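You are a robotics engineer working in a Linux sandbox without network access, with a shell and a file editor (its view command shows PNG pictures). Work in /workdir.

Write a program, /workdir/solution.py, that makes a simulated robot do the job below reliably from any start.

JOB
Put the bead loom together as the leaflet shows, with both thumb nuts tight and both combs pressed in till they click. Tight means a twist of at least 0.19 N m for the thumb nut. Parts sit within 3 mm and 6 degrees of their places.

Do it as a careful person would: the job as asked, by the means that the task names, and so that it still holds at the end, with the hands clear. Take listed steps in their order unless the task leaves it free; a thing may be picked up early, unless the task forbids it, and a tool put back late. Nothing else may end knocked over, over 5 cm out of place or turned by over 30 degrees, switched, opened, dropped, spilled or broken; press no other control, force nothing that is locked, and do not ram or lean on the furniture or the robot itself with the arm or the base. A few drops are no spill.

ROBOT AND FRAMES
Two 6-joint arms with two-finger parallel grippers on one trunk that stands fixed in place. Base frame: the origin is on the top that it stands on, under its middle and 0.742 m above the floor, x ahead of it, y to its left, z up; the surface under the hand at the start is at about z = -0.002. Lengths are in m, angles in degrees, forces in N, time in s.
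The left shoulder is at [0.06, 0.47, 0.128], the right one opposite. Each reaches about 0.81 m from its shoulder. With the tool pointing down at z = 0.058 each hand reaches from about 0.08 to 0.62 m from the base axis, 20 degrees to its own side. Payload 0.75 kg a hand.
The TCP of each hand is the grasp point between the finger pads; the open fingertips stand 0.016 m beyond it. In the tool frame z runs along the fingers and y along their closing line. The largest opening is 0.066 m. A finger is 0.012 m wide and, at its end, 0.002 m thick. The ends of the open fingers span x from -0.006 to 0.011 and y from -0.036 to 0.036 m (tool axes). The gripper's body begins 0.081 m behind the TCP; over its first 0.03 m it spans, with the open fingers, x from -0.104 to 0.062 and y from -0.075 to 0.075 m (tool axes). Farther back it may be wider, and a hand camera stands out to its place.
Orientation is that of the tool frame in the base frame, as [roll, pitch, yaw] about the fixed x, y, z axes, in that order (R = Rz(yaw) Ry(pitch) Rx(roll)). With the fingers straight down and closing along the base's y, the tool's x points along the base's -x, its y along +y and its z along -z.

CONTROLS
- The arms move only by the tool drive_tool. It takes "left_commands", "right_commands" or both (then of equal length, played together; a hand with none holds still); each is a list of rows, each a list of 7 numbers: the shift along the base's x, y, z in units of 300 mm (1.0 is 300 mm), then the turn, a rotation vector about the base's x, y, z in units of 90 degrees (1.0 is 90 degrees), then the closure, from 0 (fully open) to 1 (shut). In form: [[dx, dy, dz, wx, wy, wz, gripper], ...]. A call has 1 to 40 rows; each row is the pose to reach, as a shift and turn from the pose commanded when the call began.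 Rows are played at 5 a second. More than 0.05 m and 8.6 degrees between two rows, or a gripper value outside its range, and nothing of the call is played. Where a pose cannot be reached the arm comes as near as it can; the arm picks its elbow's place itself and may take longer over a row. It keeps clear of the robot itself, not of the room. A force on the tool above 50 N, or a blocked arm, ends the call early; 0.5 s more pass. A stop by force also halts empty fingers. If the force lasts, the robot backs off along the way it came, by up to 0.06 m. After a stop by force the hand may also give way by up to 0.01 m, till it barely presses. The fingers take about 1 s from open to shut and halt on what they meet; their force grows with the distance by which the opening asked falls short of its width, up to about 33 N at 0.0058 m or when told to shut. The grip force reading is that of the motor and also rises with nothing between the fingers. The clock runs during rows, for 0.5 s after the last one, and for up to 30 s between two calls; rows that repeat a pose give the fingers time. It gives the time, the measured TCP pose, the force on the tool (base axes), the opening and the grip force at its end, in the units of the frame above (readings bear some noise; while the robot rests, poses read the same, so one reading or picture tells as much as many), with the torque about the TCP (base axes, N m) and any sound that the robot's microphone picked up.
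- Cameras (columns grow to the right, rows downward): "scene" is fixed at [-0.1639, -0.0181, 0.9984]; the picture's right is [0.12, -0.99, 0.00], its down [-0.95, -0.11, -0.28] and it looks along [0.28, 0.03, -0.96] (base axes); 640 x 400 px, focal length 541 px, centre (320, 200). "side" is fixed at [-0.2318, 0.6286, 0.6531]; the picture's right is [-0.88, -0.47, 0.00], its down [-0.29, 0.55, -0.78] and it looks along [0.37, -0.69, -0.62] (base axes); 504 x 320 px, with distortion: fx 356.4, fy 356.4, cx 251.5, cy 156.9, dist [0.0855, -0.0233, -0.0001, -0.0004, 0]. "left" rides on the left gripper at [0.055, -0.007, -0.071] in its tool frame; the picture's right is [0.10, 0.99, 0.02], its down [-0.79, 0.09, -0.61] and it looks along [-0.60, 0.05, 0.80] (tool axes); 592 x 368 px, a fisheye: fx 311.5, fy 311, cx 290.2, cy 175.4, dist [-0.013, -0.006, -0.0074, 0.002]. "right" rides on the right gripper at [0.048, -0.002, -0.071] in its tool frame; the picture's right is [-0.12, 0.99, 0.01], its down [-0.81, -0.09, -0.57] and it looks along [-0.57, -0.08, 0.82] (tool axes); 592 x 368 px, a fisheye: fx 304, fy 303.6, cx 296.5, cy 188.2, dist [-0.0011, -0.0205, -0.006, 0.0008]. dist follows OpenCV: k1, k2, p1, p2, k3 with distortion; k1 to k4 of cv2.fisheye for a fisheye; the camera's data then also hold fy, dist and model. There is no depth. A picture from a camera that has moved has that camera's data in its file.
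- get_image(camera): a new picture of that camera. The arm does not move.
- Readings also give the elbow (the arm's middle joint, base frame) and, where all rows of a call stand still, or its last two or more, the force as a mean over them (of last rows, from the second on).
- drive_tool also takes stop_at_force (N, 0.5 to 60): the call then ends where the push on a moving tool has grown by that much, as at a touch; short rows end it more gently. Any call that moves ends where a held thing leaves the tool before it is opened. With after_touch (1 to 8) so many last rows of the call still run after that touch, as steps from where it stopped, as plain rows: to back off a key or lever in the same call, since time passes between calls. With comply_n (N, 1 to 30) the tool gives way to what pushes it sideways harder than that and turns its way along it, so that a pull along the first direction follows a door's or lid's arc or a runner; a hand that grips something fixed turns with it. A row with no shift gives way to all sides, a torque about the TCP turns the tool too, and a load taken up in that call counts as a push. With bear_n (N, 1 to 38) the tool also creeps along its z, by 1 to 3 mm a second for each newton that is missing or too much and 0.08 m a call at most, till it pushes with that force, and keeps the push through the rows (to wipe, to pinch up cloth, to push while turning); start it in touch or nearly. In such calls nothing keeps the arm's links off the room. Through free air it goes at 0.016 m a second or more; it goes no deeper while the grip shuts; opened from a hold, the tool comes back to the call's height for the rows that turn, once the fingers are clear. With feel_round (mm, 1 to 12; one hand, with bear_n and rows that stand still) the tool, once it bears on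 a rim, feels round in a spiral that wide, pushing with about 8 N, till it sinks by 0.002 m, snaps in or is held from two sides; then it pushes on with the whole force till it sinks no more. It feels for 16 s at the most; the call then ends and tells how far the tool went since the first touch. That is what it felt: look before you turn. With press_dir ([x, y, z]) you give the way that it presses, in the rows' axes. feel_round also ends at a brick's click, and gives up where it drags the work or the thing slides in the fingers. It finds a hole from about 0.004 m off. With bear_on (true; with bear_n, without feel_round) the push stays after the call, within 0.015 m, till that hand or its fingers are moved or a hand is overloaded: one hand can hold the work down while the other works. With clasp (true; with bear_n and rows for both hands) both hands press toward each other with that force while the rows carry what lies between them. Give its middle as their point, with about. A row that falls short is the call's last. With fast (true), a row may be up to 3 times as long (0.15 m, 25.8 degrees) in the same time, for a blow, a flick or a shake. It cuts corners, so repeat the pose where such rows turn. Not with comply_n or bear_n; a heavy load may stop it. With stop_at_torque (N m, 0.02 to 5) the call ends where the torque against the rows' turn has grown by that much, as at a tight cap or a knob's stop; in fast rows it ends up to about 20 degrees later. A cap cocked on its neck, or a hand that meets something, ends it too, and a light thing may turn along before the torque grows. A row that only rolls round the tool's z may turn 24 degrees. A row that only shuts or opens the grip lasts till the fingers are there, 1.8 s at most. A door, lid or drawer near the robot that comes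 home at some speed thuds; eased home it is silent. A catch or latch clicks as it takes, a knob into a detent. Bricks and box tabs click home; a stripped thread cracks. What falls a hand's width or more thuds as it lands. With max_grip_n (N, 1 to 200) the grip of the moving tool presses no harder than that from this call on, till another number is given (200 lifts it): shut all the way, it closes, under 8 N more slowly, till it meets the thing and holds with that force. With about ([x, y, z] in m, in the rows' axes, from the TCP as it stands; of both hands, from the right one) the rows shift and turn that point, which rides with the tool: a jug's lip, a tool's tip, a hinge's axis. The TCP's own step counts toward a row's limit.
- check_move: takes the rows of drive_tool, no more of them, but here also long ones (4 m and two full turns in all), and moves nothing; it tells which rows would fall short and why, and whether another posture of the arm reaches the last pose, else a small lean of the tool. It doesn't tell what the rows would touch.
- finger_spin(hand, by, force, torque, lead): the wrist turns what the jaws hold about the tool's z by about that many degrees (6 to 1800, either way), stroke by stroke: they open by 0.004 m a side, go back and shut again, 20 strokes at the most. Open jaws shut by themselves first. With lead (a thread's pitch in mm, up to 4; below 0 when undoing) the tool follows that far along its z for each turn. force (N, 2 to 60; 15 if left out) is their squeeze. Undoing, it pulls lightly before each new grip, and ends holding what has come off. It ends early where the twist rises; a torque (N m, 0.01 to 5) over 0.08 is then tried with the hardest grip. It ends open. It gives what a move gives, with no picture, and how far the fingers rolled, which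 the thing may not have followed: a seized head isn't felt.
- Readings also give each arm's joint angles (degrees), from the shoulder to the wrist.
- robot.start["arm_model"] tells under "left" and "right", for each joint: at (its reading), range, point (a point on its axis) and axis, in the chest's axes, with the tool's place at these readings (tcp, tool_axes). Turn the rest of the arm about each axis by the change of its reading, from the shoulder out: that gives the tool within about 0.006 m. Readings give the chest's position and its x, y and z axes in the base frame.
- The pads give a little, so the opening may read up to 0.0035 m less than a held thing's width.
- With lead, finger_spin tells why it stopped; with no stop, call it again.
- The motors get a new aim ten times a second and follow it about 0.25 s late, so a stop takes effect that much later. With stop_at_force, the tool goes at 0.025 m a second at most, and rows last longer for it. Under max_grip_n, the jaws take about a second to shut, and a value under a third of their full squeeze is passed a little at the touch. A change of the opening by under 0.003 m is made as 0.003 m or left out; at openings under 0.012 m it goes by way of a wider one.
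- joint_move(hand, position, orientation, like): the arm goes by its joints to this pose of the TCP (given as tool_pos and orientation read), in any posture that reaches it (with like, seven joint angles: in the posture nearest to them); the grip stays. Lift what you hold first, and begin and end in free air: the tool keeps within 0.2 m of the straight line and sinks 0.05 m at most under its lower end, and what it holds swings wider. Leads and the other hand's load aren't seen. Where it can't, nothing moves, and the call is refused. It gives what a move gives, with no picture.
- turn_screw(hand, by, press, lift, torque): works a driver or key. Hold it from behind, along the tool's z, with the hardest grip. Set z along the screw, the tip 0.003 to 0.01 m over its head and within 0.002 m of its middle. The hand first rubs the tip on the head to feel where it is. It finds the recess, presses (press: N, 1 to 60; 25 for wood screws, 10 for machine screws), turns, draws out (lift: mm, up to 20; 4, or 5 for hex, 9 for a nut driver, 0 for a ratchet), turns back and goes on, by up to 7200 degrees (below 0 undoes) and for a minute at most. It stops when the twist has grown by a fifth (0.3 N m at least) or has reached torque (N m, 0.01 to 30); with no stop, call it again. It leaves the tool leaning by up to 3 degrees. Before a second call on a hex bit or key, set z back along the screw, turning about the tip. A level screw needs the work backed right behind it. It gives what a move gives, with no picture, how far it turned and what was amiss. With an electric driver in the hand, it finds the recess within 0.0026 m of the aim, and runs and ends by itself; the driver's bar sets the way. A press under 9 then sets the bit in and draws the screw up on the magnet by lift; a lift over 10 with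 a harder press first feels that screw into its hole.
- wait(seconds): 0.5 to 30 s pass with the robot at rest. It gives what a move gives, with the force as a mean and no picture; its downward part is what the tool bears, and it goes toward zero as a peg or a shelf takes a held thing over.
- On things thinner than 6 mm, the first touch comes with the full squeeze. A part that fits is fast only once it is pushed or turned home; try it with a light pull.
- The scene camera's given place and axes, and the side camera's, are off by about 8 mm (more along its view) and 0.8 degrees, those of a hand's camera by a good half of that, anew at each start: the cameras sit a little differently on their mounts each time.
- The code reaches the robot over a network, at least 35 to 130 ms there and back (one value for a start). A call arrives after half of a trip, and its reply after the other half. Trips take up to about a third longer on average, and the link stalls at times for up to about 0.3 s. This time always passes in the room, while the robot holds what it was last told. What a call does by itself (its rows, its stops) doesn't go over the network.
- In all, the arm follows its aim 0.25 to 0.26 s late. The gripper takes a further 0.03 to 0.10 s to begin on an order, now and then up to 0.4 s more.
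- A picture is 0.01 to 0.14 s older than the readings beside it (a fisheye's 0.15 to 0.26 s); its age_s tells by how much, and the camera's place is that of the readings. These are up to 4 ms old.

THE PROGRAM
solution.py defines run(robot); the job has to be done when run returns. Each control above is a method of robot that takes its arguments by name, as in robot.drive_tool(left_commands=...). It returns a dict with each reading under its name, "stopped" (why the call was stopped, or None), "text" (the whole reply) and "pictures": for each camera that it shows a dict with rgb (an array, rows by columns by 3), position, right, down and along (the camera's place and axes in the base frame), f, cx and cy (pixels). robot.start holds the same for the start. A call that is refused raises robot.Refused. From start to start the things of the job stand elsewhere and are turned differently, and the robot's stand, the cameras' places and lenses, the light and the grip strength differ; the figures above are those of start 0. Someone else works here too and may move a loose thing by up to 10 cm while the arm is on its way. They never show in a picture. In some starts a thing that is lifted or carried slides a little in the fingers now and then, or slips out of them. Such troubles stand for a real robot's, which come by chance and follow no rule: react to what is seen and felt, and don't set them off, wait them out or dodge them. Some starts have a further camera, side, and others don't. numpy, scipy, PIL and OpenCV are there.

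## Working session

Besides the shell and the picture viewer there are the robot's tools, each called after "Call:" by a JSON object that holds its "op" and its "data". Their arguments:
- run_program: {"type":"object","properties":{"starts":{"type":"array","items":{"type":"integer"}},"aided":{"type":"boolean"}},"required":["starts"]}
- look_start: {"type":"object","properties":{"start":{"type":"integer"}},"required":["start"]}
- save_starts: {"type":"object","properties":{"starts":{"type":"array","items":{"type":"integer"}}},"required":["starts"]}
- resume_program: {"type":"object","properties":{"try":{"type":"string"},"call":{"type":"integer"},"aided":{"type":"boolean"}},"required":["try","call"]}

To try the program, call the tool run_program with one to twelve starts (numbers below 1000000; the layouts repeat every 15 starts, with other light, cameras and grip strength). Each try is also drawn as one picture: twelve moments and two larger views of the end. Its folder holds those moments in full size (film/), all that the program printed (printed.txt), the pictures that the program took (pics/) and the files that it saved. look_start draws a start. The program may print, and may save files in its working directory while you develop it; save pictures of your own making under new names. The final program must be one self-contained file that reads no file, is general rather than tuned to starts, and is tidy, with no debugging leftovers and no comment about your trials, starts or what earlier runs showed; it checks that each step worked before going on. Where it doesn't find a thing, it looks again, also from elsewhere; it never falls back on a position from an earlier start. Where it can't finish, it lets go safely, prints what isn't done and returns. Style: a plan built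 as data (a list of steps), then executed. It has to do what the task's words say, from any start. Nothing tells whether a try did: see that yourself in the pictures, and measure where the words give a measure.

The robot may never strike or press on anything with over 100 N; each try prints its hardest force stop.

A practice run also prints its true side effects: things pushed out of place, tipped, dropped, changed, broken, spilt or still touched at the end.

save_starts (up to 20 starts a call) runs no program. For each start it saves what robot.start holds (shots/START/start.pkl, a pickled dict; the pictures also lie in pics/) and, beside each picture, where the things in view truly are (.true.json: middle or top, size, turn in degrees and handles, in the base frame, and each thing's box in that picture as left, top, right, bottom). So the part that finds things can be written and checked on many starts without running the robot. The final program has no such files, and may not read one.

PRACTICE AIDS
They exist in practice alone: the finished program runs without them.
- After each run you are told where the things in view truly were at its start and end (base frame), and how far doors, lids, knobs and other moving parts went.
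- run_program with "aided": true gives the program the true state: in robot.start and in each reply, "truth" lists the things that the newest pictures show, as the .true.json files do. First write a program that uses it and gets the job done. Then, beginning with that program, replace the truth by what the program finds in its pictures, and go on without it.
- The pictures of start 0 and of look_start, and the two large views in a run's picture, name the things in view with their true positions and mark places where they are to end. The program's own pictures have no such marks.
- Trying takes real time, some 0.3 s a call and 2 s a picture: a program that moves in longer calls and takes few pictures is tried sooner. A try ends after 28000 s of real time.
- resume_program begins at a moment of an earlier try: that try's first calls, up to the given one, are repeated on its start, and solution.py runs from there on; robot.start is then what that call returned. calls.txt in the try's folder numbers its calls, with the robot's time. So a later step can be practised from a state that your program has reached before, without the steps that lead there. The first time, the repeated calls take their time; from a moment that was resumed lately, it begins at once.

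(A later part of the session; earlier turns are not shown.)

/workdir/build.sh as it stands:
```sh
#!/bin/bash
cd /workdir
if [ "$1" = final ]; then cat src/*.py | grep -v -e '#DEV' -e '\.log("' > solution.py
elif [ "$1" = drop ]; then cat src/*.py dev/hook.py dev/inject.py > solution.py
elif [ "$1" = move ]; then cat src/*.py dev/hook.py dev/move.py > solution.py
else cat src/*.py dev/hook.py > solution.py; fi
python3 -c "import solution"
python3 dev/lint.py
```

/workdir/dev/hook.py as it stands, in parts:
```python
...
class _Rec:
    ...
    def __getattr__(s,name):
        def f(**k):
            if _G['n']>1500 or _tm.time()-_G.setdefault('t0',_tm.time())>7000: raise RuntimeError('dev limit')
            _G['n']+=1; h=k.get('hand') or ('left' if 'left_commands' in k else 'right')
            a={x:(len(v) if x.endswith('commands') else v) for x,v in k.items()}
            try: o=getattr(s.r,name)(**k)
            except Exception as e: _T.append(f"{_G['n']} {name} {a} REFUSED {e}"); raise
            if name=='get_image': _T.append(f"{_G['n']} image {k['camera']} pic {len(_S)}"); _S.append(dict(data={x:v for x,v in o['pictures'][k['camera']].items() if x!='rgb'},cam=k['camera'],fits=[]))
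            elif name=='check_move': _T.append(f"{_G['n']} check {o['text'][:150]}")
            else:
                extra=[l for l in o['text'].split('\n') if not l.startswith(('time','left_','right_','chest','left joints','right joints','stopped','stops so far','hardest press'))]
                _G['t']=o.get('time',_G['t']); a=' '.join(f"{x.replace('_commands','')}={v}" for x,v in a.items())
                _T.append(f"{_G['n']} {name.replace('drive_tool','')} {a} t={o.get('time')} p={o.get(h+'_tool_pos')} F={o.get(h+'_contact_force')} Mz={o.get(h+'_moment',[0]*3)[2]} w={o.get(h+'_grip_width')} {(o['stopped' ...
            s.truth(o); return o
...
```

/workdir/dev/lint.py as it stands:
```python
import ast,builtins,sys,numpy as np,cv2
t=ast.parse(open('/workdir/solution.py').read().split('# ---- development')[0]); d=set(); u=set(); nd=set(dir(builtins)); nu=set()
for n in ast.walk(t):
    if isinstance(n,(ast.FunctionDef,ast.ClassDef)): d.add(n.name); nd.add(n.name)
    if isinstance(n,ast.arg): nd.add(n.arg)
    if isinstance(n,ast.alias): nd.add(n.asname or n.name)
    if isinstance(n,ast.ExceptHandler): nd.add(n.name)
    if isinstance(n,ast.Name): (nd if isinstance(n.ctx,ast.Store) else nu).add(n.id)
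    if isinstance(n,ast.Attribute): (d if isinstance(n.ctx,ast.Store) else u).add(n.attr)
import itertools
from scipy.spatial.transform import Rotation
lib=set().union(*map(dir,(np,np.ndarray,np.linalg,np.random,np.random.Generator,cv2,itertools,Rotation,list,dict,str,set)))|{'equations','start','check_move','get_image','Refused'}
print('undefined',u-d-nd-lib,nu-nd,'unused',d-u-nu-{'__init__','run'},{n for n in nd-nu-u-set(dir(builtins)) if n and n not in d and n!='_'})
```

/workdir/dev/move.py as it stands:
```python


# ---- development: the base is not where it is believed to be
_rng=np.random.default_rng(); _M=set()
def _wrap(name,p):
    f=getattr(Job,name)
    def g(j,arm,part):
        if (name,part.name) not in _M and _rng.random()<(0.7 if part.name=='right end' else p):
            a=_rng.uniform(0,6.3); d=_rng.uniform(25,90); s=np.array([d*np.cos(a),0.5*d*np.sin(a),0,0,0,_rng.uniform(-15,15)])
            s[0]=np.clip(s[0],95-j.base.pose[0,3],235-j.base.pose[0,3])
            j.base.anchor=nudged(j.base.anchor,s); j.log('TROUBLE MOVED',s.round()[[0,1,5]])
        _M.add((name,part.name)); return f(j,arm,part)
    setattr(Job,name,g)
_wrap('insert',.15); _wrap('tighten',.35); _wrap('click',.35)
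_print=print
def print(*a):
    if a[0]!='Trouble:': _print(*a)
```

View /workdir/runs/023_start54/film.png

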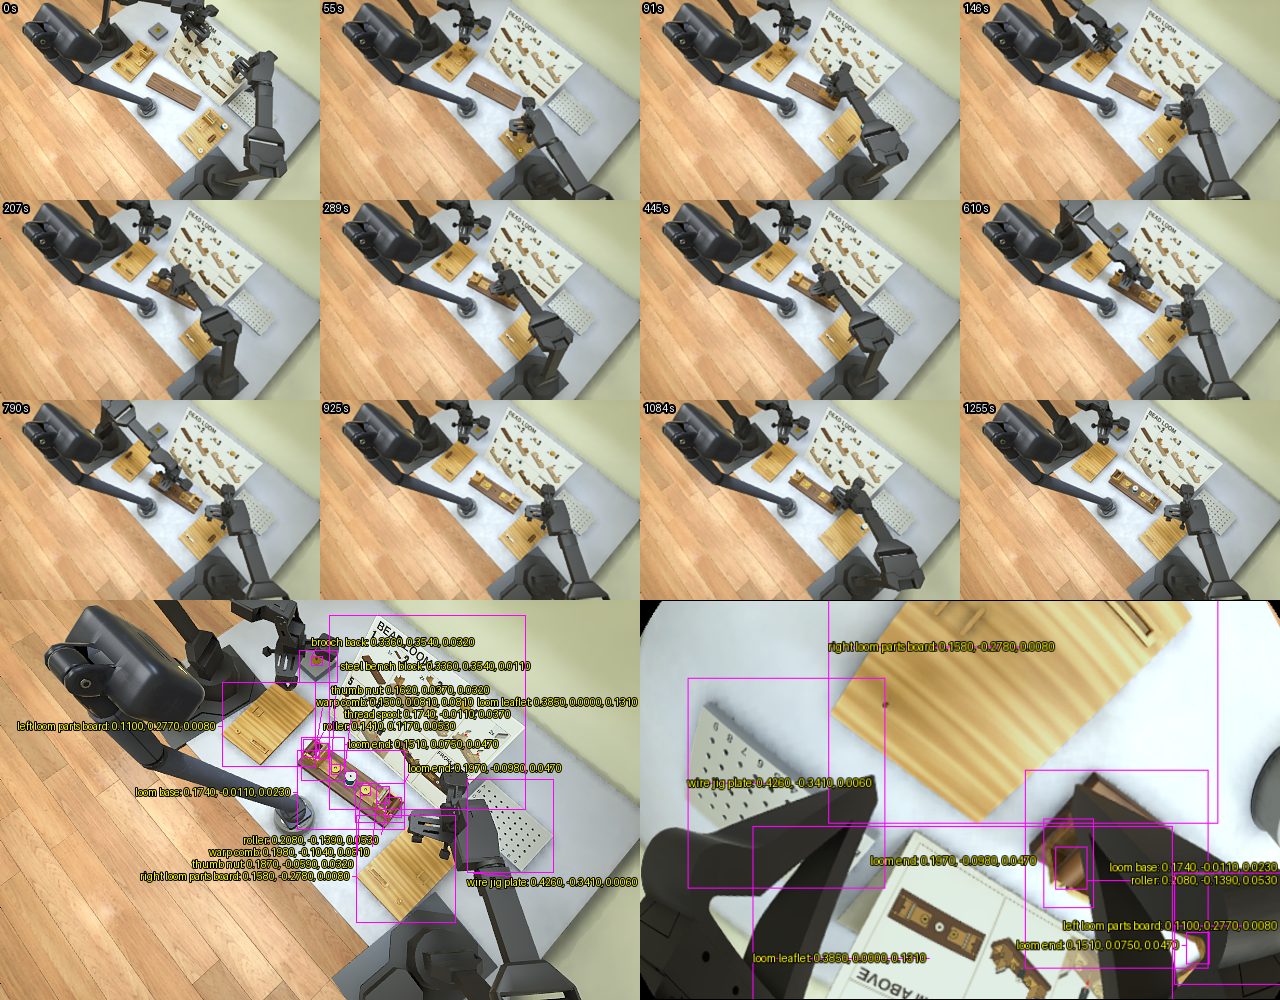

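Call:
{"op": "run_program", "data": {"starts": [55,56,57,58,59,60,61,62,63,64,65]}}

```text
start 55: the program ran to its end; ended at 1121 s after 783 calls; force stops 0; side effects: none; picture: runs/024_start55/film.png
truly, at the start (base frame, m): loom base middle [0.162, 0.03, 0.018], turned -67.0 degrees; loom end middle [0.204, 0.261, 0.033], turned -2.0 degrees; roller middle [0.168, 0.334, 0.015], turned -92.0 degrees; loom end middle [0.179, -0.237, 0.033], turned -3.0 degrees; roller middle [0.137, -0.306, 0.015], turned -93.0 degrees; thread spool middle [0.216, -0.31, 0.024], turned -93.0 degrees; warp comb middle [0.092, 0.265, 0.016], turned -2.0 degrees; thumb nut middle [0.089, 0.337, 0.016], turned 88.0 degrees; warp comb middle [0.067, -0.232, 0.016], turned -3.0 degrees; thumb nut middle [0.059, -0.303, 0.016], turned 87.0 degrees; loom leaflet middle [0.401, 0.009, 0.127], turned -91.0 degrees; right loom parts board middle [0.139, -0.267, 0.004], turned -93.0 degrees; brooch back middle [0.407, 0.331, 0.029], turned -93.0 degrees; wire jig plate middle [0.395, -0.369, 0.003], turned -93.0 degrees; left loom parts board middle [0.167, 0.295, 0.004], turned -92.0 degrees; steel bench block middle [0.407, 0.331, 0.008], turned -93.0 degrees
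truly, at the end (base frame, m): loom base middle [0.156, 0.024, 0.018], turned -72.0 degrees; loom end middle [0.129, 0.104, 0.041], turned 108.0 degrees; roller middle [0.117, 0.143, 0.046], turned -72.0 degrees; loom end middle [0.182, -0.056, 0.041], turned -72.0 degrees; roller middle [0.194, -0.095, 0.046], turned -72.0 degrees; thread spool middle [0.156, 0.025, 0.031], turned -12.0 degrees; warp comb middle [0.128, 0.11, 0.072], turned 108.0 degrees; thumb nut middle [0.141, 0.068, 0.027], turned 122.0 degrees; warp comb middle [0.184, -0.062, 0.072], turned -72.0 degrees; thumb nut middle [0.17, -0.02, 0.027], turned 163.0 degrees; left loom parts board middle [0.167, 0.295, 0.004], turned -92.0 degrees; right loom parts board middle [0.139, -0.265, 0.004], turned -93.0 degrees; brooch back middle [0.407, 0.331, 0.029], turned -93.0 degrees; steel bench block middle [0.407, 0.331, 0.008], turned -93.0 degrees; wire jig plate middle [0.395, -0.369, 0.003], turned -93.0 degrees; loom leaflet middle [0.401, 0.009, 0.127], turned -91.0 degrees
The right nut took a twist of 0.34 N m.
The left nut took a twist of 0.40 N m.
Heard the right comb snap.
Heard the left comb snap.
The loom is together.

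start 56: the program ran to its end; ended at 1114 s after 818 calls; force stops 0; side effects: none; picture: runs/024_start56/film.png
truly, at the start (base frame, m): loom base middle [0.183, -0.001, 0.024], turned -99.0 degrees; loom end middle [0.223, 0.232, 0.043], turned -3.0 degrees; roller middle [0.183, 0.317, 0.021], turned -93.0 degrees; loom end middle [0.186, -0.241, 0.043], turned -4.0 degrees; roller middle [0.136, -0.321, 0.021], turned -94.0 degrees; thread spool middle [0.228, -0.327, 0.032], turned -94.0 degrees; warp comb middle [0.093, 0.238, 0.022], turned -3.0 degrees; thumb nut middle [0.091, 0.322, 0.022], turned 87.0 degrees; warp comb middle [0.056, -0.232, 0.022], turned -4.0 degrees; thumb nut middle [0.044, -0.315, 0.022], turned 86.0 degrees; loom leaflet middle [0.42, -0.034, 0.13], turned -91.0 degrees; left loom parts board middle [0.181, 0.272, 0.008], turned -93.0 degrees; brooch back middle [0.412, 0.332, 0.031], turned -92.0 degrees; steel bench block middle [0.412, 0.332, 0.01], turned -92.0 degrees; right loom parts board middle [0.139, -0.276, 0.008], turned -94.0 degrees; wire jig plate middle [0.407, -0.368, 0.005], turned -92.0 degrees
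truly, at the end (base frame, m): loom base middle [0.197, 0.016, 0.024], turned -102.0 degrees; loom end middle [0.217, 0.112, 0.051], turned 78.0 degrees; roller middle [0.226, 0.159, 0.058], turned -102.0 degrees; loom end middle [0.177, -0.08, 0.051], turned -102.0 degrees; roller middle [0.167, -0.126, 0.058], turned -102.0 degrees; thread spool middle [0.197, 0.017, 0.041], turned -42.0 degrees; warp comb middle [0.218, 0.119, 0.088], turned 78.0 degrees; thumb nut middle [0.208, 0.069, 0.035], turned 152.0 degrees; warp comb middle [0.176, -0.087, 0.088], turned -102.0 degrees; thumb nut middle [0.186, -0.037, 0.035], turned -177.0 degrees; left loom parts board middle [0.181, 0.272, 0.008], turned -93.0 degrees; right loom parts board middle [0.139, -0.276, 0.008], turned -94.0 degrees; brooch back middle [0.412, 0.332, 0.031], turned -92.0 degrees; steel bench block middle [0.412, 0.332, 0.01], turned -92.0 degrees; wire jig plate middle [0.407, -0.368, 0.005], turned -92.0 degrees; loom leaflet middle [0.42, -0.034, 0.13], turned -91.0 degrees
The right nut took a twist of 0.35 N m.
The left nut took a twist of 0.37 N m.
Heard the right comb snap.
Heard the left comb snap.
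The loom is together.

start 57: the program ran to its end; ended at 1360 s after 896 calls; force stops 0; side effects: none; picture: runs/024_start57/film.png
truly, at the start (base frame, m): loom base middle [0.157, 0.012, 0.025], turned -112.0 degrees; loom end middle [0.208, 0.241, 0.042], turned -3.0 degrees; roller middle [0.169, 0.324, 0.021], turned -93.0 degrees; loom end middle [0.165, -0.248, 0.042], turned -6.0 degrees; roller middle [0.114, -0.323, 0.021], turned -96.0 degrees; thread spool middle [0.203, -0.333, 0.032], turned -96.0 degrees; warp comb middle [0.081, 0.247, 0.022], turned -3.0 degrees; thumb nut middle [0.08, 0.328, 0.022], turned 87.0 degrees; warp comb middle [0.039, -0.234, 0.022], turned -6.0 degrees; thumb nut middle [0.025, -0.314, 0.022], turned 84.0 degrees; loom leaflet middle [0.411, 0.01, 0.131], turned -91.0 degrees; brooch back middle [0.395, 0.323, 0.034], turned -92.0 degrees; steel bench block middle [0.395, 0.323, 0.012], turned -92.0 degrees; right loom parts board middle [0.119, -0.28, 0.009], turned -96.0 degrees; left loom parts board middle [0.167, 0.28, 0.009], turned -93.0 degrees; wire jig plate middle [0.389, -0.377, 0.006], turned -92.0 degrees
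truly, at the end (base frame, m): loom base middle [0.16, 0.014, 0.025], turned -112.0 degrees; loom end middle [0.195, 0.102, 0.051], turned 68.0 degrees; roller middle [0.212, 0.145, 0.057], turned -112.0 degrees; loom end middle [0.125, -0.075, 0.051], turned -111.0 degrees; roller middle [0.107, -0.117, 0.057], turned -112.0 degrees; thread spool middle [0.16, 0.014, 0.04], turned -58.0 degrees; warp comb middle [0.197, 0.108, 0.087], turned 68.0 degrees; thumb nut middle [0.179, 0.063, 0.035], turned 34.0 degrees; warp comb middle [0.122, -0.081, 0.087], turned -111.0 degrees; thumb nut middle [0.14, -0.035, 0.035], turned 38.0 degrees; left loom parts board middle [0.167, 0.28, 0.009], turned -93.0 degrees; right loom parts board middle [0.119, -0.281, 0.009], turned -96.0 degrees; brooch back middle [0.395, 0.323, 0.034], turned -92.0 degrees; steel bench block middle [0.395, 0.323, 0.012], turned -92.0 degrees; wire jig plate middle [0.389, -0.377, 0.006], turned -92.0 degrees; loom leaflet middle [0.411, 0.01, 0.131], turned -91.0 degrees
The right nut took a twist of 0.39 N m.
Trouble: the left nut does not go in
The left nut took a twist of 0.38 N m.
Heard the right comb snap.
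Heard the left comb snap.
The loom is together.

start 58: the program ran to its end; ended at 1105 s after 785 calls; force stops 0; side effects: none; picture: runs/024_start58/film.png
truly, at the start (base frame, m): loom base middle [0.128, 0.012, 0.026], turned -97.0 degrees; loom end middle [0.232, 0.248, 0.044], turned 2.0 degrees; roller middle [0.185, 0.329, 0.022], turned -88.0 degrees; loom end middle [0.192, -0.225, 0.044], turned -6.0 degrees; roller middle [0.14, -0.303, 0.022], turned -96.0 degrees; thread spool middle [0.231, -0.312, 0.033], turned -96.0 degrees; warp comb middle [0.103, 0.243, 0.024], turned 2.0 degrees; thumb nut middle [0.094, 0.325, 0.024], turned 92.0 degrees; warp comb middle [0.063, -0.212, 0.024], turned -6.0 degrees; thumb nut middle [0.049, -0.294, 0.024], turned 84.0 degrees; loom leaflet middle [0.421, -0.009, 0.132], turned -93.0 degrees; brooch back middle [0.407, 0.34, 0.035], turned -93.0 degrees; left loom parts board middle [0.187, 0.284, 0.01], turned -88.0 degrees; steel bench block middle [0.407, 0.34, 0.013], turned -93.0 degrees; right loom parts board middle [0.144, -0.258, 0.01], turned -96.0 degrees; wire jig plate middle [0.395, -0.36, 0.007], turned -93.0 degrees
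truly, at the end (base frame, m): loom base middle [0.119, 0.009, 0.026], turned -98.0 degrees; loom end middle [0.133, 0.106, 0.053], turned 82.0 degrees; roller middle [0.139, 0.152, 0.059], turned -98.0 degrees; loom end middle [0.106, -0.087, 0.053], turned -98.0 degrees; roller middle [0.1, -0.134, 0.059], turned -98.0 degrees; thread spool middle [0.119, 0.009, 0.042], turned -38.0 degrees; warp comb middle [0.134, 0.113, 0.089], turned 82.0 degrees; thumb nut middle [0.127, 0.062, 0.036], turned -96.0 degrees; warp comb middle [0.105, -0.094, 0.089], turned -98.0 degrees; thumb nut middle [0.112, -0.044, 0.036], turned -74.0 degrees; left loom parts board middle [0.186, 0.284, 0.01], turned -88.0 degrees; right loom parts board middle [0.145, -0.258, 0.01], turned -96.0 degrees; brooch back middle [0.407, 0.34, 0.035], turned -93.0 degrees; steel bench block middle [0.407, 0.34, 0.013], turned -93.0 degrees; wire jig plate middle [0.395, -0.36, 0.007], turned -93.0 degrees; loom leaflet middle [0.421, -0.009, 0.132], turned -93.0 degrees
The right nut took a twist of 0.47 N m.
The left nut took a twist of 0.38 N m.
Heard the right comb snap.
Heard the left comb snap.
Trouble: the base is not where it was
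The loom is together.

start 59: the program ran to its end; ended at 969 s after 661 calls; force stops 0; side effects: none; picture: runs/024_start59/film.png
truly, at the start (base frame, m): loom base middle [0.178, 0.023, 0.021], turned -98.0 degrees; loom end middle [0.225, 0.267, 0.038], turned 4.0 degrees; roller middle [0.18, 0.34, 0.018], turned -86.0 degrees; loom end middle [0.174, -0.218, 0.038], turned -2.0 degrees; roller middle [0.131, -0.293, 0.018], turned -92.0 degrees; thread spool middle [0.215, -0.295, 0.028], turned -92.0 degrees; warp comb middle [0.106, 0.259, 0.019], turned 4.0 degrees; thumb nut middle [0.096, 0.334, 0.019], turned 94.0 degrees; warp comb middle [0.054, -0.215, 0.019], turned -2.0 degrees; thumb nut middle [0.047, -0.291, 0.019], turned 88.0 degrees; loom leaflet middle [0.421, 0.024, 0.129], turned -93.0 degrees; left loom parts board middle [0.183, 0.299, 0.006], turned -86.0 degrees; brooch back middle [0.42, 0.342, 0.034], turned -94.0 degrees; steel bench block middle [0.42, 0.342, 0.011], turned -94.0 degrees; right loom parts board middle [0.132, -0.251, 0.006], turned -92.0 degrees; wire jig plate middle [0.393, -0.358, 0.004], turned -94.0 degrees
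truly, at the end (base frame, m): loom base middle [0.175, 0.026, 0.021], turned -103.0 degrees; loom end middle [0.196, 0.114, 0.046], turned 77.0 degrees; roller middle [0.206, 0.156, 0.052], turned -103.0 degrees; loom end middle [0.154, -0.061, 0.046], turned -104.0 degrees; roller middle [0.144, -0.103, 0.052], turned -104.0 degrees; thread spool middle [0.175, 0.027, 0.036], turned -44.0 degrees; warp comb middle [0.197, 0.12, 0.08], turned 77.0 degrees; thumb nut middle [0.186, 0.075, 0.031], turned -83.0 degrees; warp comb middle [0.153, -0.067, 0.08], turned -103.0 degrees; thumb nut middle [0.164, -0.022, 0.031], turned 90.0 degrees; left loom parts board middle [0.182, 0.299, 0.006], turned -86.0 degrees; right loom parts board middle [0.132, -0.252, 0.006], turned -92.0 degrees; wire jig plate middle [0.393, -0.358, 0.004], turned -94.0 degrees; brooch back middle [0.42, 0.342, 0.034], turned -94.0 degrees; steel bench block middle [0.42, 0.342, 0.011], turned -94.0 degrees; loom leaflet middle [0.421, 0.024, 0.129], turned -93.0 degrees
Trouble: the right end does not lie still
The right nut took a twist of 0.40 N m.
The left nut took a twist of 0.45 N m.
Heard the right comb snap.
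Heard the left comb snap.
The loom is together.

start 60: the program ran to its end; ended at 1274 s after 855 calls; force stops 1, the hardest at 50 N; side effects: none; picture: runs/024_start60/film.png
truly, at the start (base frame, m): loom base middle [0.138, 0.01, 0.024], turned -85.0 degrees; loom end middle [0.181, 0.246, 0.042], turned 8.0 degrees; roller middle [0.127, 0.32, 0.02], turned -82.0 degrees; loom end middle [0.236, -0.221, 0.042], turned 1.0 degrees; roller middle [0.194, -0.302, 0.02], turned -89.0 degrees; thread spool middle [0.284, -0.3, 0.031], turned -89.0 degrees; warp comb middle [0.056, 0.228, 0.022], turned 8.0 degrees; thumb nut middle [0.039, 0.307, 0.022], turned 98.0 degrees; warp comb middle [0.109, -0.223, 0.022], turned 1.0 degrees; thumb nut middle [0.105, -0.304, 0.022], turned 91.0 degrees; loom leaflet middle [0.421, 0.038, 0.13], turned -87.0 degrees; right loom parts board middle [0.193, -0.258, 0.008], turned -89.0 degrees; wire jig plate middle [0.451, -0.324, 0.006], turned -84.0 degrees; brooch back middle [0.361, 0.37, 0.033], turned -84.0 degrees; steel bench block middle [0.361, 0.37, 0.011], turned -84.0 degrees; left loom parts board middle [0.134, 0.276, 0.008], turned -82.0 degrees
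truly, at the end (base frame, m): loom base middle [0.138, 0.004, 0.024], turned -95.0 degrees; loom end middle [0.147, 0.099, 0.05], turned 85.0 degrees; roller middle [0.152, 0.145, 0.056], turned -95.0 degrees; loom end middle [0.13, -0.092, 0.05], turned -95.0 degrees; roller middle [0.126, -0.138, 0.056], turned -95.0 degrees; thread spool middle [0.138, 0.003, 0.039], turned -23.0 degrees; warp comb middle [0.148, 0.105, 0.086], turned 85.0 degrees; thumb nut middle [0.143, 0.056, 0.034], turned 100.0 degrees; warp comb middle [0.129, -0.098, 0.086], turned -95.0 degrees; thumb nut middle [0.134, -0.049, 0.034], turned 129.0 degrees; right loom parts board middle [0.193, -0.258, 0.008], turned -89.0 degrees; left loom parts board middle [0.134, 0.276, 0.008], turned -82.0 degrees; brooch back middle [0.361, 0.37, 0.033], turned -84.0 degrees; steel bench block middle [0.361, 0.37, 0.011], turned -84.0 degrees; wire jig plate middle [0.451, -0.324, 0.006], turned -84.0 degrees; loom leaflet middle [0.421, 0.038, 0.13], turned -87.0 degrees
The right nut took a twist of 0.44 N m.
The left nut took a twist of 0.36 N m.
Trouble: stopped in row 3 (right hand): the force on the tool passed its limit at 50 N (the readings are from after the stop); the commanded pose is now the measured one
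Heard the right comb snap.
Trouble: the left comb did not click
Heard the left comb snap.
The loom is together.

start 61: the program ran to its end; ended at 1107 s after 752 calls; force stops 0; side effects: none; picture: runs/024_start61/film.png
truly, at the start (base frame, m): loom base middle [0.153, -0.004, 0.023], turned -84.0 degrees; loom end middle [0.174, 0.241, 0.04], turned 2.0 degrees; roller middle [0.132, 0.314, 0.02], turned -88.0 degrees; loom end middle [0.212, -0.229, 0.04], turned 4.0 degrees; roller middle [0.177, -0.306, 0.02], turned -86.0 degrees; thread spool middle [0.259, -0.301, 0.03], turned -86.0 degrees; warp comb middle [0.057, 0.237, 0.021], turned 2.0 degrees; thumb nut middle [0.05, 0.311, 0.021], turned 92.0 degrees; warp comb middle [0.095, -0.236, 0.021], turned 4.0 degrees; thumb nut middle [0.095, -0.311, 0.021], turned 94.0 degrees; loom leaflet middle [0.408, 0.047, 0.132], turned -88.0 degrees; right loom parts board middle [0.175, -0.265, 0.009], turned -86.0 degrees; brooch back middle [0.376, 0.359, 0.033], turned -86.0 degrees; steel bench block middle [0.376, 0.359, 0.012], turned -86.0 degrees; left loom parts board middle [0.133, 0.274, 0.009], turned -88.0 degrees; wire jig plate middle [0.44, -0.339, 0.007], turned -86.0 degrees
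truly, at the end (base frame, m): loom base middle [0.161, -0.024, 0.023], turned -87.0 degrees; loom end middle [0.156, 0.064, 0.047], turned 93.0 degrees; roller middle [0.154, 0.106, 0.053], turned -87.0 degrees; loom end middle [0.166, -0.112, 0.047], turned -87.0 degrees; roller middle [0.169, -0.155, 0.053], turned -87.0 degrees; thread spool middle [0.161, -0.024, 0.038], turned -17.0 degrees; warp comb middle [0.156, 0.07, 0.08], turned 93.0 degrees; thumb nut middle [0.158, 0.024, 0.033], turned -122.0 degrees; warp comb middle [0.166, -0.118, 0.08], turned -87.0 degrees; thumb nut middle [0.164, -0.072, 0.033], turned -83.0 degrees; right loom parts board middle [0.175, -0.265, 0.009], turned -87.0 degrees; left loom parts board middle [0.133, 0.276, 0.009], turned -88.0 degrees; steel bench block middle [0.376, 0.359, 0.012], turned -86.0 degrees; wire jig plate middle [0.44, -0.339, 0.007], turned -86.0 degrees; loom leaflet middle [0.408, 0.047, 0.132], turned -88.0 degrees
The right nut took a twist of 0.36 N m.
The left nut took a twist of 0.35 N m.
Heard the right comb snap.
Heard the left comb snap.
The loom is together.

start 62: the program ran to its end; ended at 1625 s after 998 calls; force stops 0; side effects: none; picture: runs/024_start62/film.png
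truly, at the start (base frame, m): loom base middle [0.15, -0.029, 0.025], turned -88.0 degrees; loom end middle [0.179, 0.238, 0.042], turned -4.0 degrees; roller middle [0.144, 0.317, 0.022], turned -94.0 degrees; loom end middle [0.212, -0.233, 0.042], turned 3.0 degrees; roller middle [0.175, -0.311, 0.022], turned -87.0 degrees; thread spool middle [0.26, -0.307, 0.032], turned -87.0 degrees; warp comb middle [0.059, 0.247, 0.023], turned -4.0 degrees; thumb nut middle [0.06, 0.323, 0.023], turned 86.0 degrees; warp comb middle [0.092, -0.238, 0.023], turned 3.0 degrees; thumb nut middle [0.09, -0.315, 0.023], turned 93.0 degrees; loom leaflet middle [0.417, 0.005, 0.132], turned -83.0 degrees; right loom parts board middle [0.173, -0.269, 0.01], turned -87.0 degrees; wire jig plate middle [0.437, -0.347, 0.008], turned -87.0 degrees; brooch back middle [0.385, 0.351, 0.037], turned -87.0 degrees; steel bench block middle [0.385, 0.351, 0.014], turned -87.0 degrees; left loom parts board middle [0.141, 0.276, 0.01], turned -94.0 degrees
truly, at the end (base frame, m): loom base middle [0.153, 0.009, 0.025], turned -91.0 degrees; loom end middle [0.155, 0.099, 0.05], turned 88.0 degrees; roller middle [0.157, 0.142, 0.056], turned -92.0 degrees; loom end middle [0.151, -0.082, 0.05], turned -91.0 degrees; roller middle [0.15, -0.125, 0.056], turned -91.0 degrees; thread spool middle [0.153, 0.009, 0.04], turned -21.0 degrees; warp comb middle [0.155, 0.105, 0.084], turned 88.0 degrees; thumb nut middle [0.154, 0.058, 0.035], turned -2.0 degrees; warp comb middle [0.151, -0.088, 0.084], turned -91.0 degrees; thumb nut middle [0.152, -0.041, 0.035], turned 15.0 degrees; right loom parts board middle [0.174, -0.27, 0.01], turned -87.0 degrees; left loom parts board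 middle [0.141, 0.276, 0.01], turned -94.0 degrees; brooch back middle [0.385, 0.351, 0.037], turned -87.0 degrees; steel bench block middle [0.385, 0.351, 0.014], turned -87.0 degrees; wire jig plate middle [0.437, -0.347, 0.008], turned -87.0 degrees; loom leaflet middle [0.417, 0.005, 0.132], turned -83.0 degrees
The right nut took a twist of 0.31 N m.
The left nut took a twist of 0.36 N m.
Heard the right comb snap.
Heard the left comb snap.
Trouble: the left roller does not go in
Trouble: the hand has no room for the left roller
Trouble: the hand met something
Trouble: the left roller does not go in
Trouble: the hand has no room for the left roller
The loom is together.

start 63: the program ran to its end; ended at 1131 s after 761 calls; force stops 0; side effects: none; picture: runs/024_start63/film.png
truly, at the start (base frame, m): loom base middle [0.194, 0.011, 0.019], turned -97.0 degrees; loom end middle [0.222, 0.254, 0.036], turned 4.0 degrees; roller middle [0.176, 0.327, 0.016], turned -86.0 degrees; loom end middle [0.198, -0.245, 0.036], turned 2.0 degrees; roller middle [0.16, -0.321, 0.016], turned -88.0 degrees; thread spool middle [0.244, -0.319, 0.026], turned -88.0 degrees; warp comb middle [0.103, 0.246, 0.017], turned 4.0 degrees; thumb nut middle [0.093, 0.321, 0.017], turned 94.0 degrees; warp comb middle [0.079, -0.248, 0.017], turned 2.0 degrees; thumb nut middle [0.077, -0.324, 0.017], turned 92.0 degrees; loom leaflet middle [0.415, -0.008, 0.127], turned -91.0 degrees; brooch back middle [0.398, 0.326, 0.033], turned -91.0 degrees; steel bench block middle [0.398, 0.326, 0.009], turned -91.0 degrees; left loom parts board middle [0.179, 0.286, 0.005], turned -86.0 degrees; right loom parts board middle [0.159, -0.28, 0.005], turned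 -88.0 degrees; wire jig plate middle [0.407, -0.374, 0.003], turned -91.0 degrees
truly, at the end (base frame, m): loom base middle [0.185, 0.027, 0.019], turned -110.0 degrees; loom end middle [0.216, 0.111, 0.044], turned 70.0 degrees; roller middle [0.231, 0.151, 0.05], turned -110.0 degrees; loom end middle [0.154, -0.057, 0.044], turned -111.0 degrees; roller middle [0.139, -0.097, 0.05], turned -111.0 degrees; thread spool middle [0.185, 0.027, 0.034], turned -40.0 degrees; warp comb middle [0.219, 0.117, 0.077], turned 70.0 degrees; thumb nut middle [0.202, 0.073, 0.029], turned 52.0 degrees; warp comb middle [0.151, -0.062, 0.077], turned -110.0 degrees; thumb nut middle [0.167, -0.019, 0.029], turned 93.0 degrees; left loom parts board middle [0.18, 0.287, 0.005], turned -86.0 degrees; right loom parts board middle [0.159, -0.28, 0.005], turned -88.0 degrees; brooch back middle [0.398, 0.326, 0.033], turned -91.0 degrees; steel bench block middle [0.398, 0.326, 0.009], turned -91.0 degrees; wire jig plate middle [0.407, -0.374, 0.003], turned -91.0 degrees; loom leaflet middle [0.415, -0.008, 0.127], turned -91.0 degrees
The right nut took a twist of 0.35 N m.
The left nut took a twist of 0.34 N m.
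Heard the right comb snap.
Heard the left comb snap.
The loom is together.

start 64: the program ran to its end; ended at 2970 s after 1085 calls; force stops 0; side effects: none; picture: runs/024_start64/film.png
truly, at the start (base frame, m): loom base middle [0.201, -0.007, 0.02], turned -89.0 degrees; loom end middle [0.23, 0.218, 0.039], turned -5.0 degrees; roller middle [0.193, 0.303, 0.017], turned -95.0 degrees; loom end middle [0.206, -0.252, 0.039], turned -3.0 degrees; roller middle [0.158, -0.332, 0.017], turned -93.0 degrees; thread spool middle [0.249, -0.337, 0.028], turned -93.0 degrees; warp comb middle [0.102, 0.228, 0.018], turned -5.0 degrees; thumb nut middle [0.103, 0.31, 0.018], turned 85.0 degrees; warp comb middle [0.078, -0.245, 0.018], turned -3.0 degrees; thumb nut middle [0.068, -0.327, 0.018], turned 87.0 degrees; loom leaflet middle [0.427, -0.039, 0.126], turned -95.0 degrees; brooch back middle [0.425, 0.302, 0.03], turned -95.0 degrees; steel bench block middle [0.425, 0.302, 0.008], turned -95.0 degrees; left loom parts board middle [0.19, 0.259, 0.004], turned -95.0 degrees; right loom parts board middle [0.161, -0.287, 0.004], turned -93.0 degrees; wire jig plate middle [0.387, -0.397, 0.001], turned -95.0 degrees
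truly, at the end (base frame, m): loom base middle [0.204, 0.007, 0.02], turned -92.0 degrees; loom end middle [0.207, 0.103, 0.047], turned 88.0 degrees; roller middle [0.209, 0.15, 0.053], turned -92.0 degrees; loom end middle [0.201, -0.091, 0.047], turned -92.0 degrees; roller middle [0.199, -0.137, 0.053], turned -92.0 degrees; thread spool middle [0.204, 0.007, 0.036], turned -22.0 degrees; warp comb middle [0.207, 0.11, 0.083], turned 88.0 degrees; thumb nut middle [0.206, 0.06, 0.031], turned -61.0 degrees; warp comb middle [0.2, -0.097, 0.083], turned -92.0 degrees; thumb nut middle [0.202, -0.047, 0.031], turned -18.0 degrees; right loom parts board middle [0.161, -0.287, 0.004], turned -93.0 degrees; left loom parts board middle [0.19, 0.259, 0.004], turned -95.0 degrees; wire jig plate middle [0.387, -0.397, 0.001], turned -95.0 degrees; brooch back middle [0.425, 0.302, 0.03], turned -95.0 degrees; steel bench block middle [0.425, 0.302, 0.008], turned -95.0 degrees; loom leaflet middle [0.427, -0.039, 0.126], turned -95.0 degrees
Trouble: the right end is not where it was
The right nut took a twist of 0.31 N m.
The left nut took a twist of 0.35 N m.
Heard the right comb snap.
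Heard the left comb snap.
Trouble: the base is not where it was
Trouble: the right comb is not in its seat
Trouble: the right comb is nowhere to be seen
Trouble: the right comb is nowhere to be seen
Trouble: the right comb is nowhere to be seen
Trouble: the right comb is nowhere to be seen
Trouble: the right comb is nowhere to be seen
Trouble: the right comb is nowhere to be seen
Trouble: the right comb is nowhere to be seen
Trouble: the right comb is nowhere to be seen
Not done: fit the right comb, click the right comb

start 65: the program ran to its end; ended at 1115 s after 782 calls; force stops 0; side effects: none; picture: runs/024_start65/film.png
truly, at the start (base frame, m): loom base middle [0.123, -0.005, 0.025], turned -96.0 degrees; loom end middle [0.193, 0.221, 0.042], turned -11.0 degrees; roller middle [0.167, 0.307, 0.021], turned -101.0 degrees; loom end middle [0.18, -0.258, 0.042], turned -8.0 degrees; roller middle [0.127, -0.33, 0.021], turned -98.0 degrees; thread spool middle [0.214, -0.342, 0.032], turned -98.0 degrees; warp comb middle [0.07, 0.245, 0.023], turned -11.0 degrees; thumb nut middle [0.081, 0.324, 0.023], turned 79.0 degrees; warp comb middle [0.057, -0.24, 0.023], turned -8.0 degrees; thumb nut middle [0.041, -0.318, 0.023], turned 82.0 degrees; loom leaflet middle [0.409, -0.038, 0.131], turned -93.0 degrees; brooch back middle [0.398, 0.308, 0.033], turned -93.0 degrees; steel bench block middle [0.398, 0.308, 0.012], turned -93.0 degrees; left loom parts board middle [0.158, 0.264, 0.009], turned -101.0 degrees; right loom parts board middle [0.133, -0.287, 0.009], turned -98.0 degrees; wire jig plate middle [0.379, -0.392, 0.007], turned -93.0 degrees
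truly, at the end (base frame, m): loom base middle [0.135, 0.007, 0.025], turned -105.0 degrees; loom end middle [0.158, 0.097, 0.05], turned 75.0 degrees; roller middle [0.171, 0.141, 0.056], turned -105.0 degrees; loom end middle [0.111, -0.084, 0.05], turned -105.0 degrees; roller middle [0.1, -0.127, 0.056], turned -105.0 degrees; thread spool middle [0.135, 0.007, 0.04], turned -45.0 degrees; warp comb middle [0.16, 0.104, 0.085], turned 75.0 degrees; thumb nut middle [0.148, 0.056, 0.035], turned 65.0 degrees; warp comb middle [0.109, -0.09, 0.085], turned -104.0 degrees; thumb nut middle [0.122, -0.043, 0.035], turned 95.0 degrees; left loom parts board middle [0.158, 0.264, 0.009], turned -101.0 degrees; right loom parts board middle [0.133, -0.288, 0.009], turned -98.0 degrees; brooch back middle [0.398, 0.308, 0.033], turned -93.0 degrees; steel bench block middle [0.398, 0.308, 0.012], turned -93.0 degrees; wire jig plate middle [0.379, -0.392, 0.007], turned -93.0 degrees; loom leaflet middle [0.409, -0.038, 0.131], turned -93.0 degrees
The right nut took a twist of 0.43 N m.
The left nut took a twist of 0.38 N m.
Heard the right comb snap.
Heard the left comb snap.
The loom is together.
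```

```bash
cd /workdir; cp solution.py old/final24.py; python3 - <<'EOF'
import re
for s in (64,62,58):
    L=[l.split() for l in open(f'runs/024_start{s}/calls.txt')]
    k=0; out=[]; prev=0
    for n,t,_,c in L:
        if c=='get_image':
            k+=1
        if float(t)-prev>12: out.append(f"{n}@{t}(pic{k})")
        prev=float(t)
    print(s,k,out[:14])
EOF
ls runs/024_start64/pics | head -8; cat dev/sh.py | head -30
```

```text
64 209 ['14@38.3(pic5)', '849@1244.4(pic100)', '851@1259.6(pic101)', '853@1277.2(pic102)', '859@1313.3(pic105)', '861@1346.0(pic106)', '865@1375.8(pic108)', '867@1401.5(pic109)', '871@1444.0(pic111)', '879@1491.2(pic115)', '889@1539.4(pic119)', '891@1571.8(pic120)', '895@1604.5(pic122)', '897@1638.0(pic123)']
62 117 ['33@57.4(pic7)', '67@120.3(pic14)', '69@138.3(pic14)', '786@1131.9(pic79)', '789@1150.5(pic79)', '806@1192.2(pic81)', '821@1226.9(pic83)', '824@1246.4(pic83)', '846@1293.2(pic87)', '861@1323.4(pic89)', '863@1341.4(pic89)', '878@1372.6(pic91)', '880@1388.2(pic91)', '894@1421.1(pic93)']
58 91 ['725@1020.9(pic74)']
000_left.json
000_left.png
000_right.json
000_right.png
000_scene.json
000_scene.png
000_side.json
000_side.png
import re,glob,sys,numpy as np
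R={}
for d in sorted(glob.glob(f'/workdir/runs/{sys.argv[1]}_*')):
    st=None; k=0; first=set()
    for l in open(d+'/trace.txt'):
        m=re.match(r'\s*# STEP (\w+) (\w+ \w+)',l)
        if m: st=m.groups() if m.groups() not in first else None; first.add(m.groups()); k=0
        m=re.match(r'\s*# look (.*?) ?(-?[\d.]+) \d',l)
        if m and st:
            if m.group(1)==st[1] and st[0]=='fit' and k<2: R.setdefault((st[1].split()[1],k),[]).append((float(m.group(2)),d[-11:-8]+'/'+d[-2:]+st[1][0])); k+=1
            if m.group(1)=='base': R.setdefault(('base',st[0]+st[1].split()[1]),[]).append((float(m.group(2)),d[-11:-8]+'/'+d[-2:]+st[1][0]))
for k,v in sorted(R.items(),key=str): v.sort(); print(k,len(v),np.median([x[0] for x in v]),*[f'{a}@{b}' for a,b in v[:6]])
```

```bash
cd /workdir && cat > dev/mont.py <<'EOF'
import sys,glob,cv2,numpy as np
d=sorted(glob.glob(f'/workdir/runs/*{sys.argv[1]}'))[-1]; ims=[]
w=int(sys.argv[3]) if len(sys.argv)>3 else 444; cols=1332//w
for k in eval(sys.argv[2]):
    for f in sorted(glob.glob(f'{d}/pics/{k:03d}_*.png')):
        im=cv2.resize(cv2.imread(f),(w,int(w*368/592)),interpolation=cv2.INTER_AREA); cv2.putText(im,f.split('/')[-1][:-4],(4,16),0,0.55,(0,0,255),2); ims.append(im)
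while len(ims)%cols: ims.append(ims[0]*0)
cv2.imwrite('/tmp/m.jpg',np.vstack([np.hstack(ims[i:i+cols]) for i in range(0,len(ims),cols)]))
EOF
ls runs/024_start64/pics | sed -n 190,200p; python3 dev/mont.py 024_start64 "range(88,103)"
```

```text
131_left.png
135_left.json
135_left.png
140_right.json
140_right.png
142_right.json
142_right.png
149_right.json
149_right.png
153_right.json
153_right.png
```

View /tmp/m.jpg

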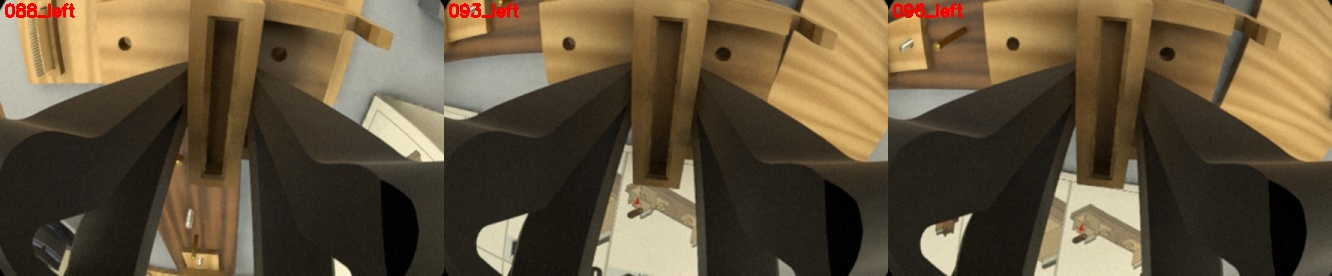

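```bash
cd /workdir && python3 dev/mont.py 024_start64 "range(822,868)"
```

```text
(no output)
```

View /tmp/m.jpg

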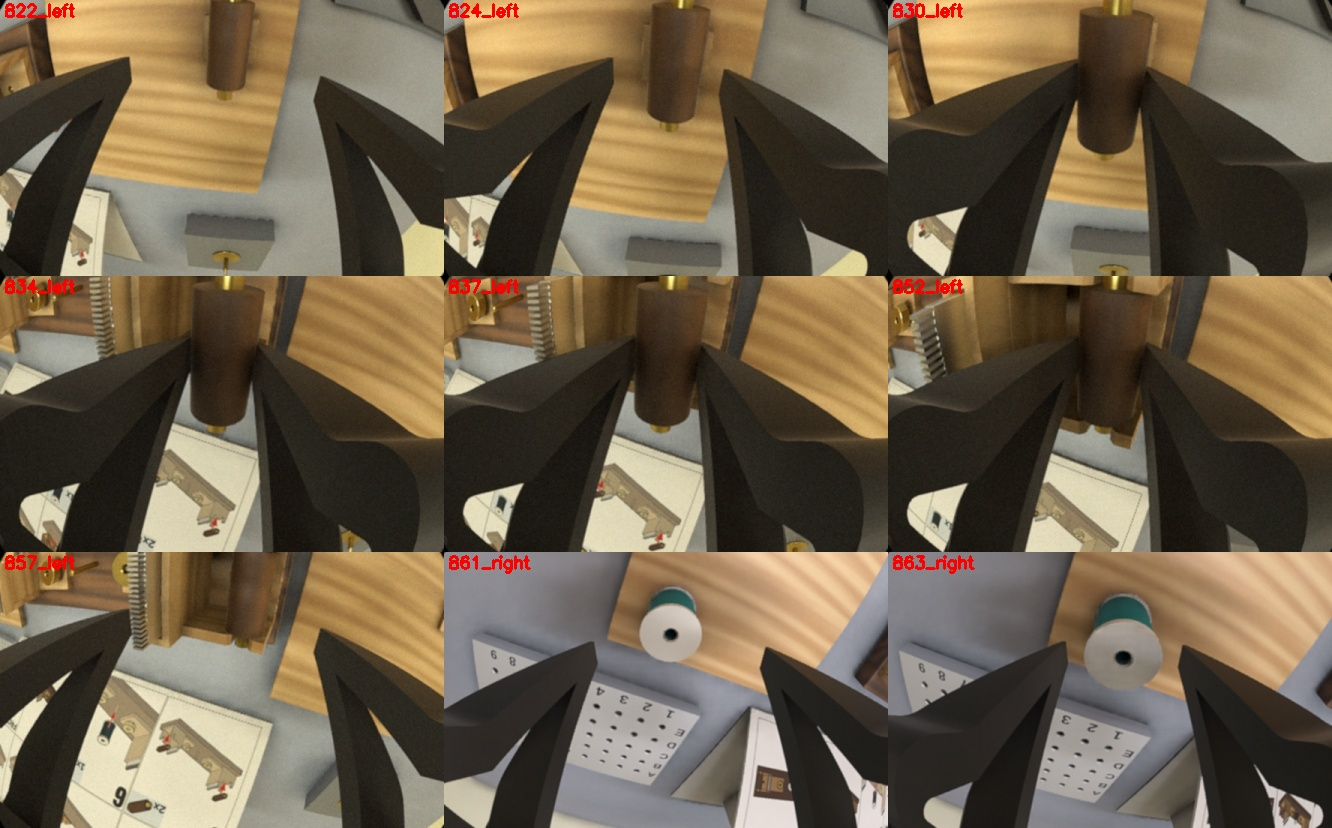

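```bash
cd /workdir && cat > dev/mont.py <<'EOF'
import sys,glob,cv2,numpy as np
d=sorted(glob.glob(f'/workdir/runs/*{sys.argv[1]}'))[-1]; ims=[]
w=int(sys.argv[3]) if len(sys.argv)>3 else 444; cols=1332//w
F=[f for f in sorted(glob.glob(f'{d}/pics/*.png'),key=lambda f:int(f.split('/')[-1].split('_')[0])) if '/000_' not in f]
for k in eval(sys.argv[2]):
    f=F[k]; im=cv2.resize(cv2.imread(f),(w,int(w*368/592)),interpolation=cv2.INTER_AREA); cv2.putText(im,f"{k} "+f.split('/')[-1][:-4],(4,16),0,0.55,(0,0,255),2); ims.append(im)
while len(ims)%cols: ims.append(ims[0]*0)
cv2.imwrite('/tmp/m.jpg',np.vstack([np.hstack(ims[i:i+cols]) for i in range(0,len(ims),cols)])); print(len(F))
EOF
python3 dev/mont.py 024_start64 "range(93,105)"; sed -n 835,862p runs/024_start64/calls.txt | tr '\n' ';'
```

```text
209
835 1206.4 s drive_tool;836 1206.5 s get_image;837 1207.5 s get_image;838 1212.5 s drive_tool;839 1214.9 s drive_tool;840 1215.0 s get_image;841 1215.2 s get_image;842 1217.8 s drive_tool;843 1220.0 s drive_tool;844 1220.1 s get_image;845 1220.4 s get_image;846 1222.6 s drive_tool;847 1225.7 s drive_tool;848 1225.7 s get_image;849 1244.4 s drive_tool;850 1244.5 s get_image;851 1259.6 s drive_tool;852 1259.7 s get_image;853 1277.2 s drive_tool;854 1277.3 s get_image;855 1280.2 s drive_tool;856 1280.3 s get_image;857 1282.9 s drive_tool;858 1283.0 s get_image;859 1313.3 s drive_tool;860 1313.5 s get_image;861 1346.0 s drive_tool;862 1346.1 s get_image;
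```

View /tmp/m.jpg

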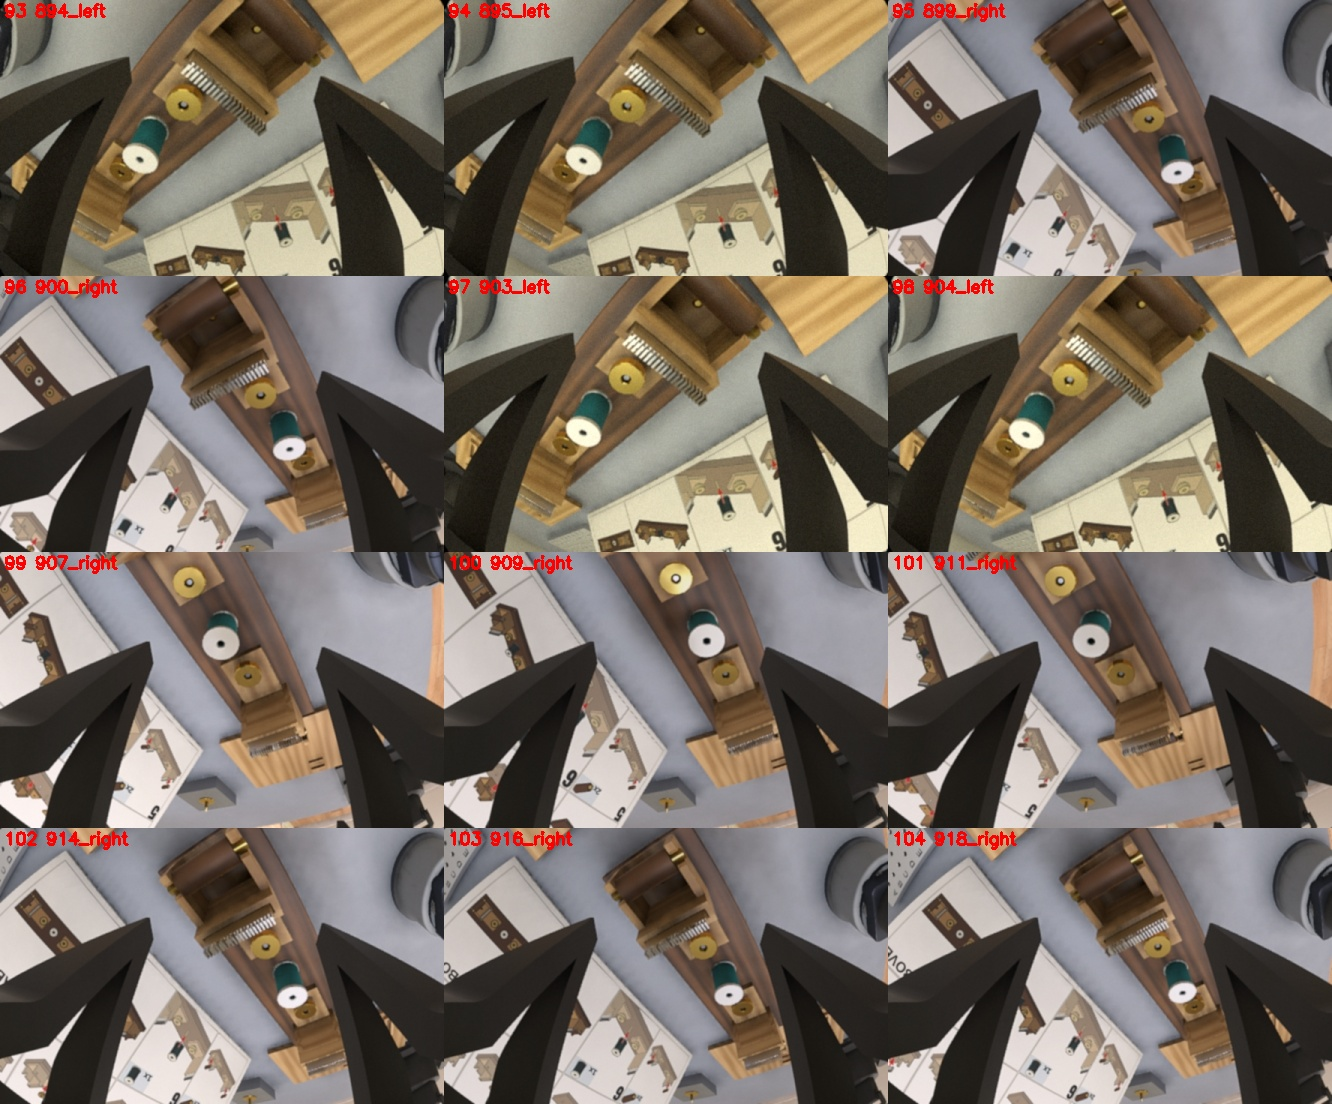

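```bash
cd /workdir && sed -i "s/if _G\['n'\]>1500 or/if _G['n']>1500 or sum('nowhere' in l for l in _T[-400:])>0 or/" dev/hook.py && ./build.sh
```

```text
undefined {'_replace', 'findall'} set() unused {'tighten', 'click', '__str__'} set()
```

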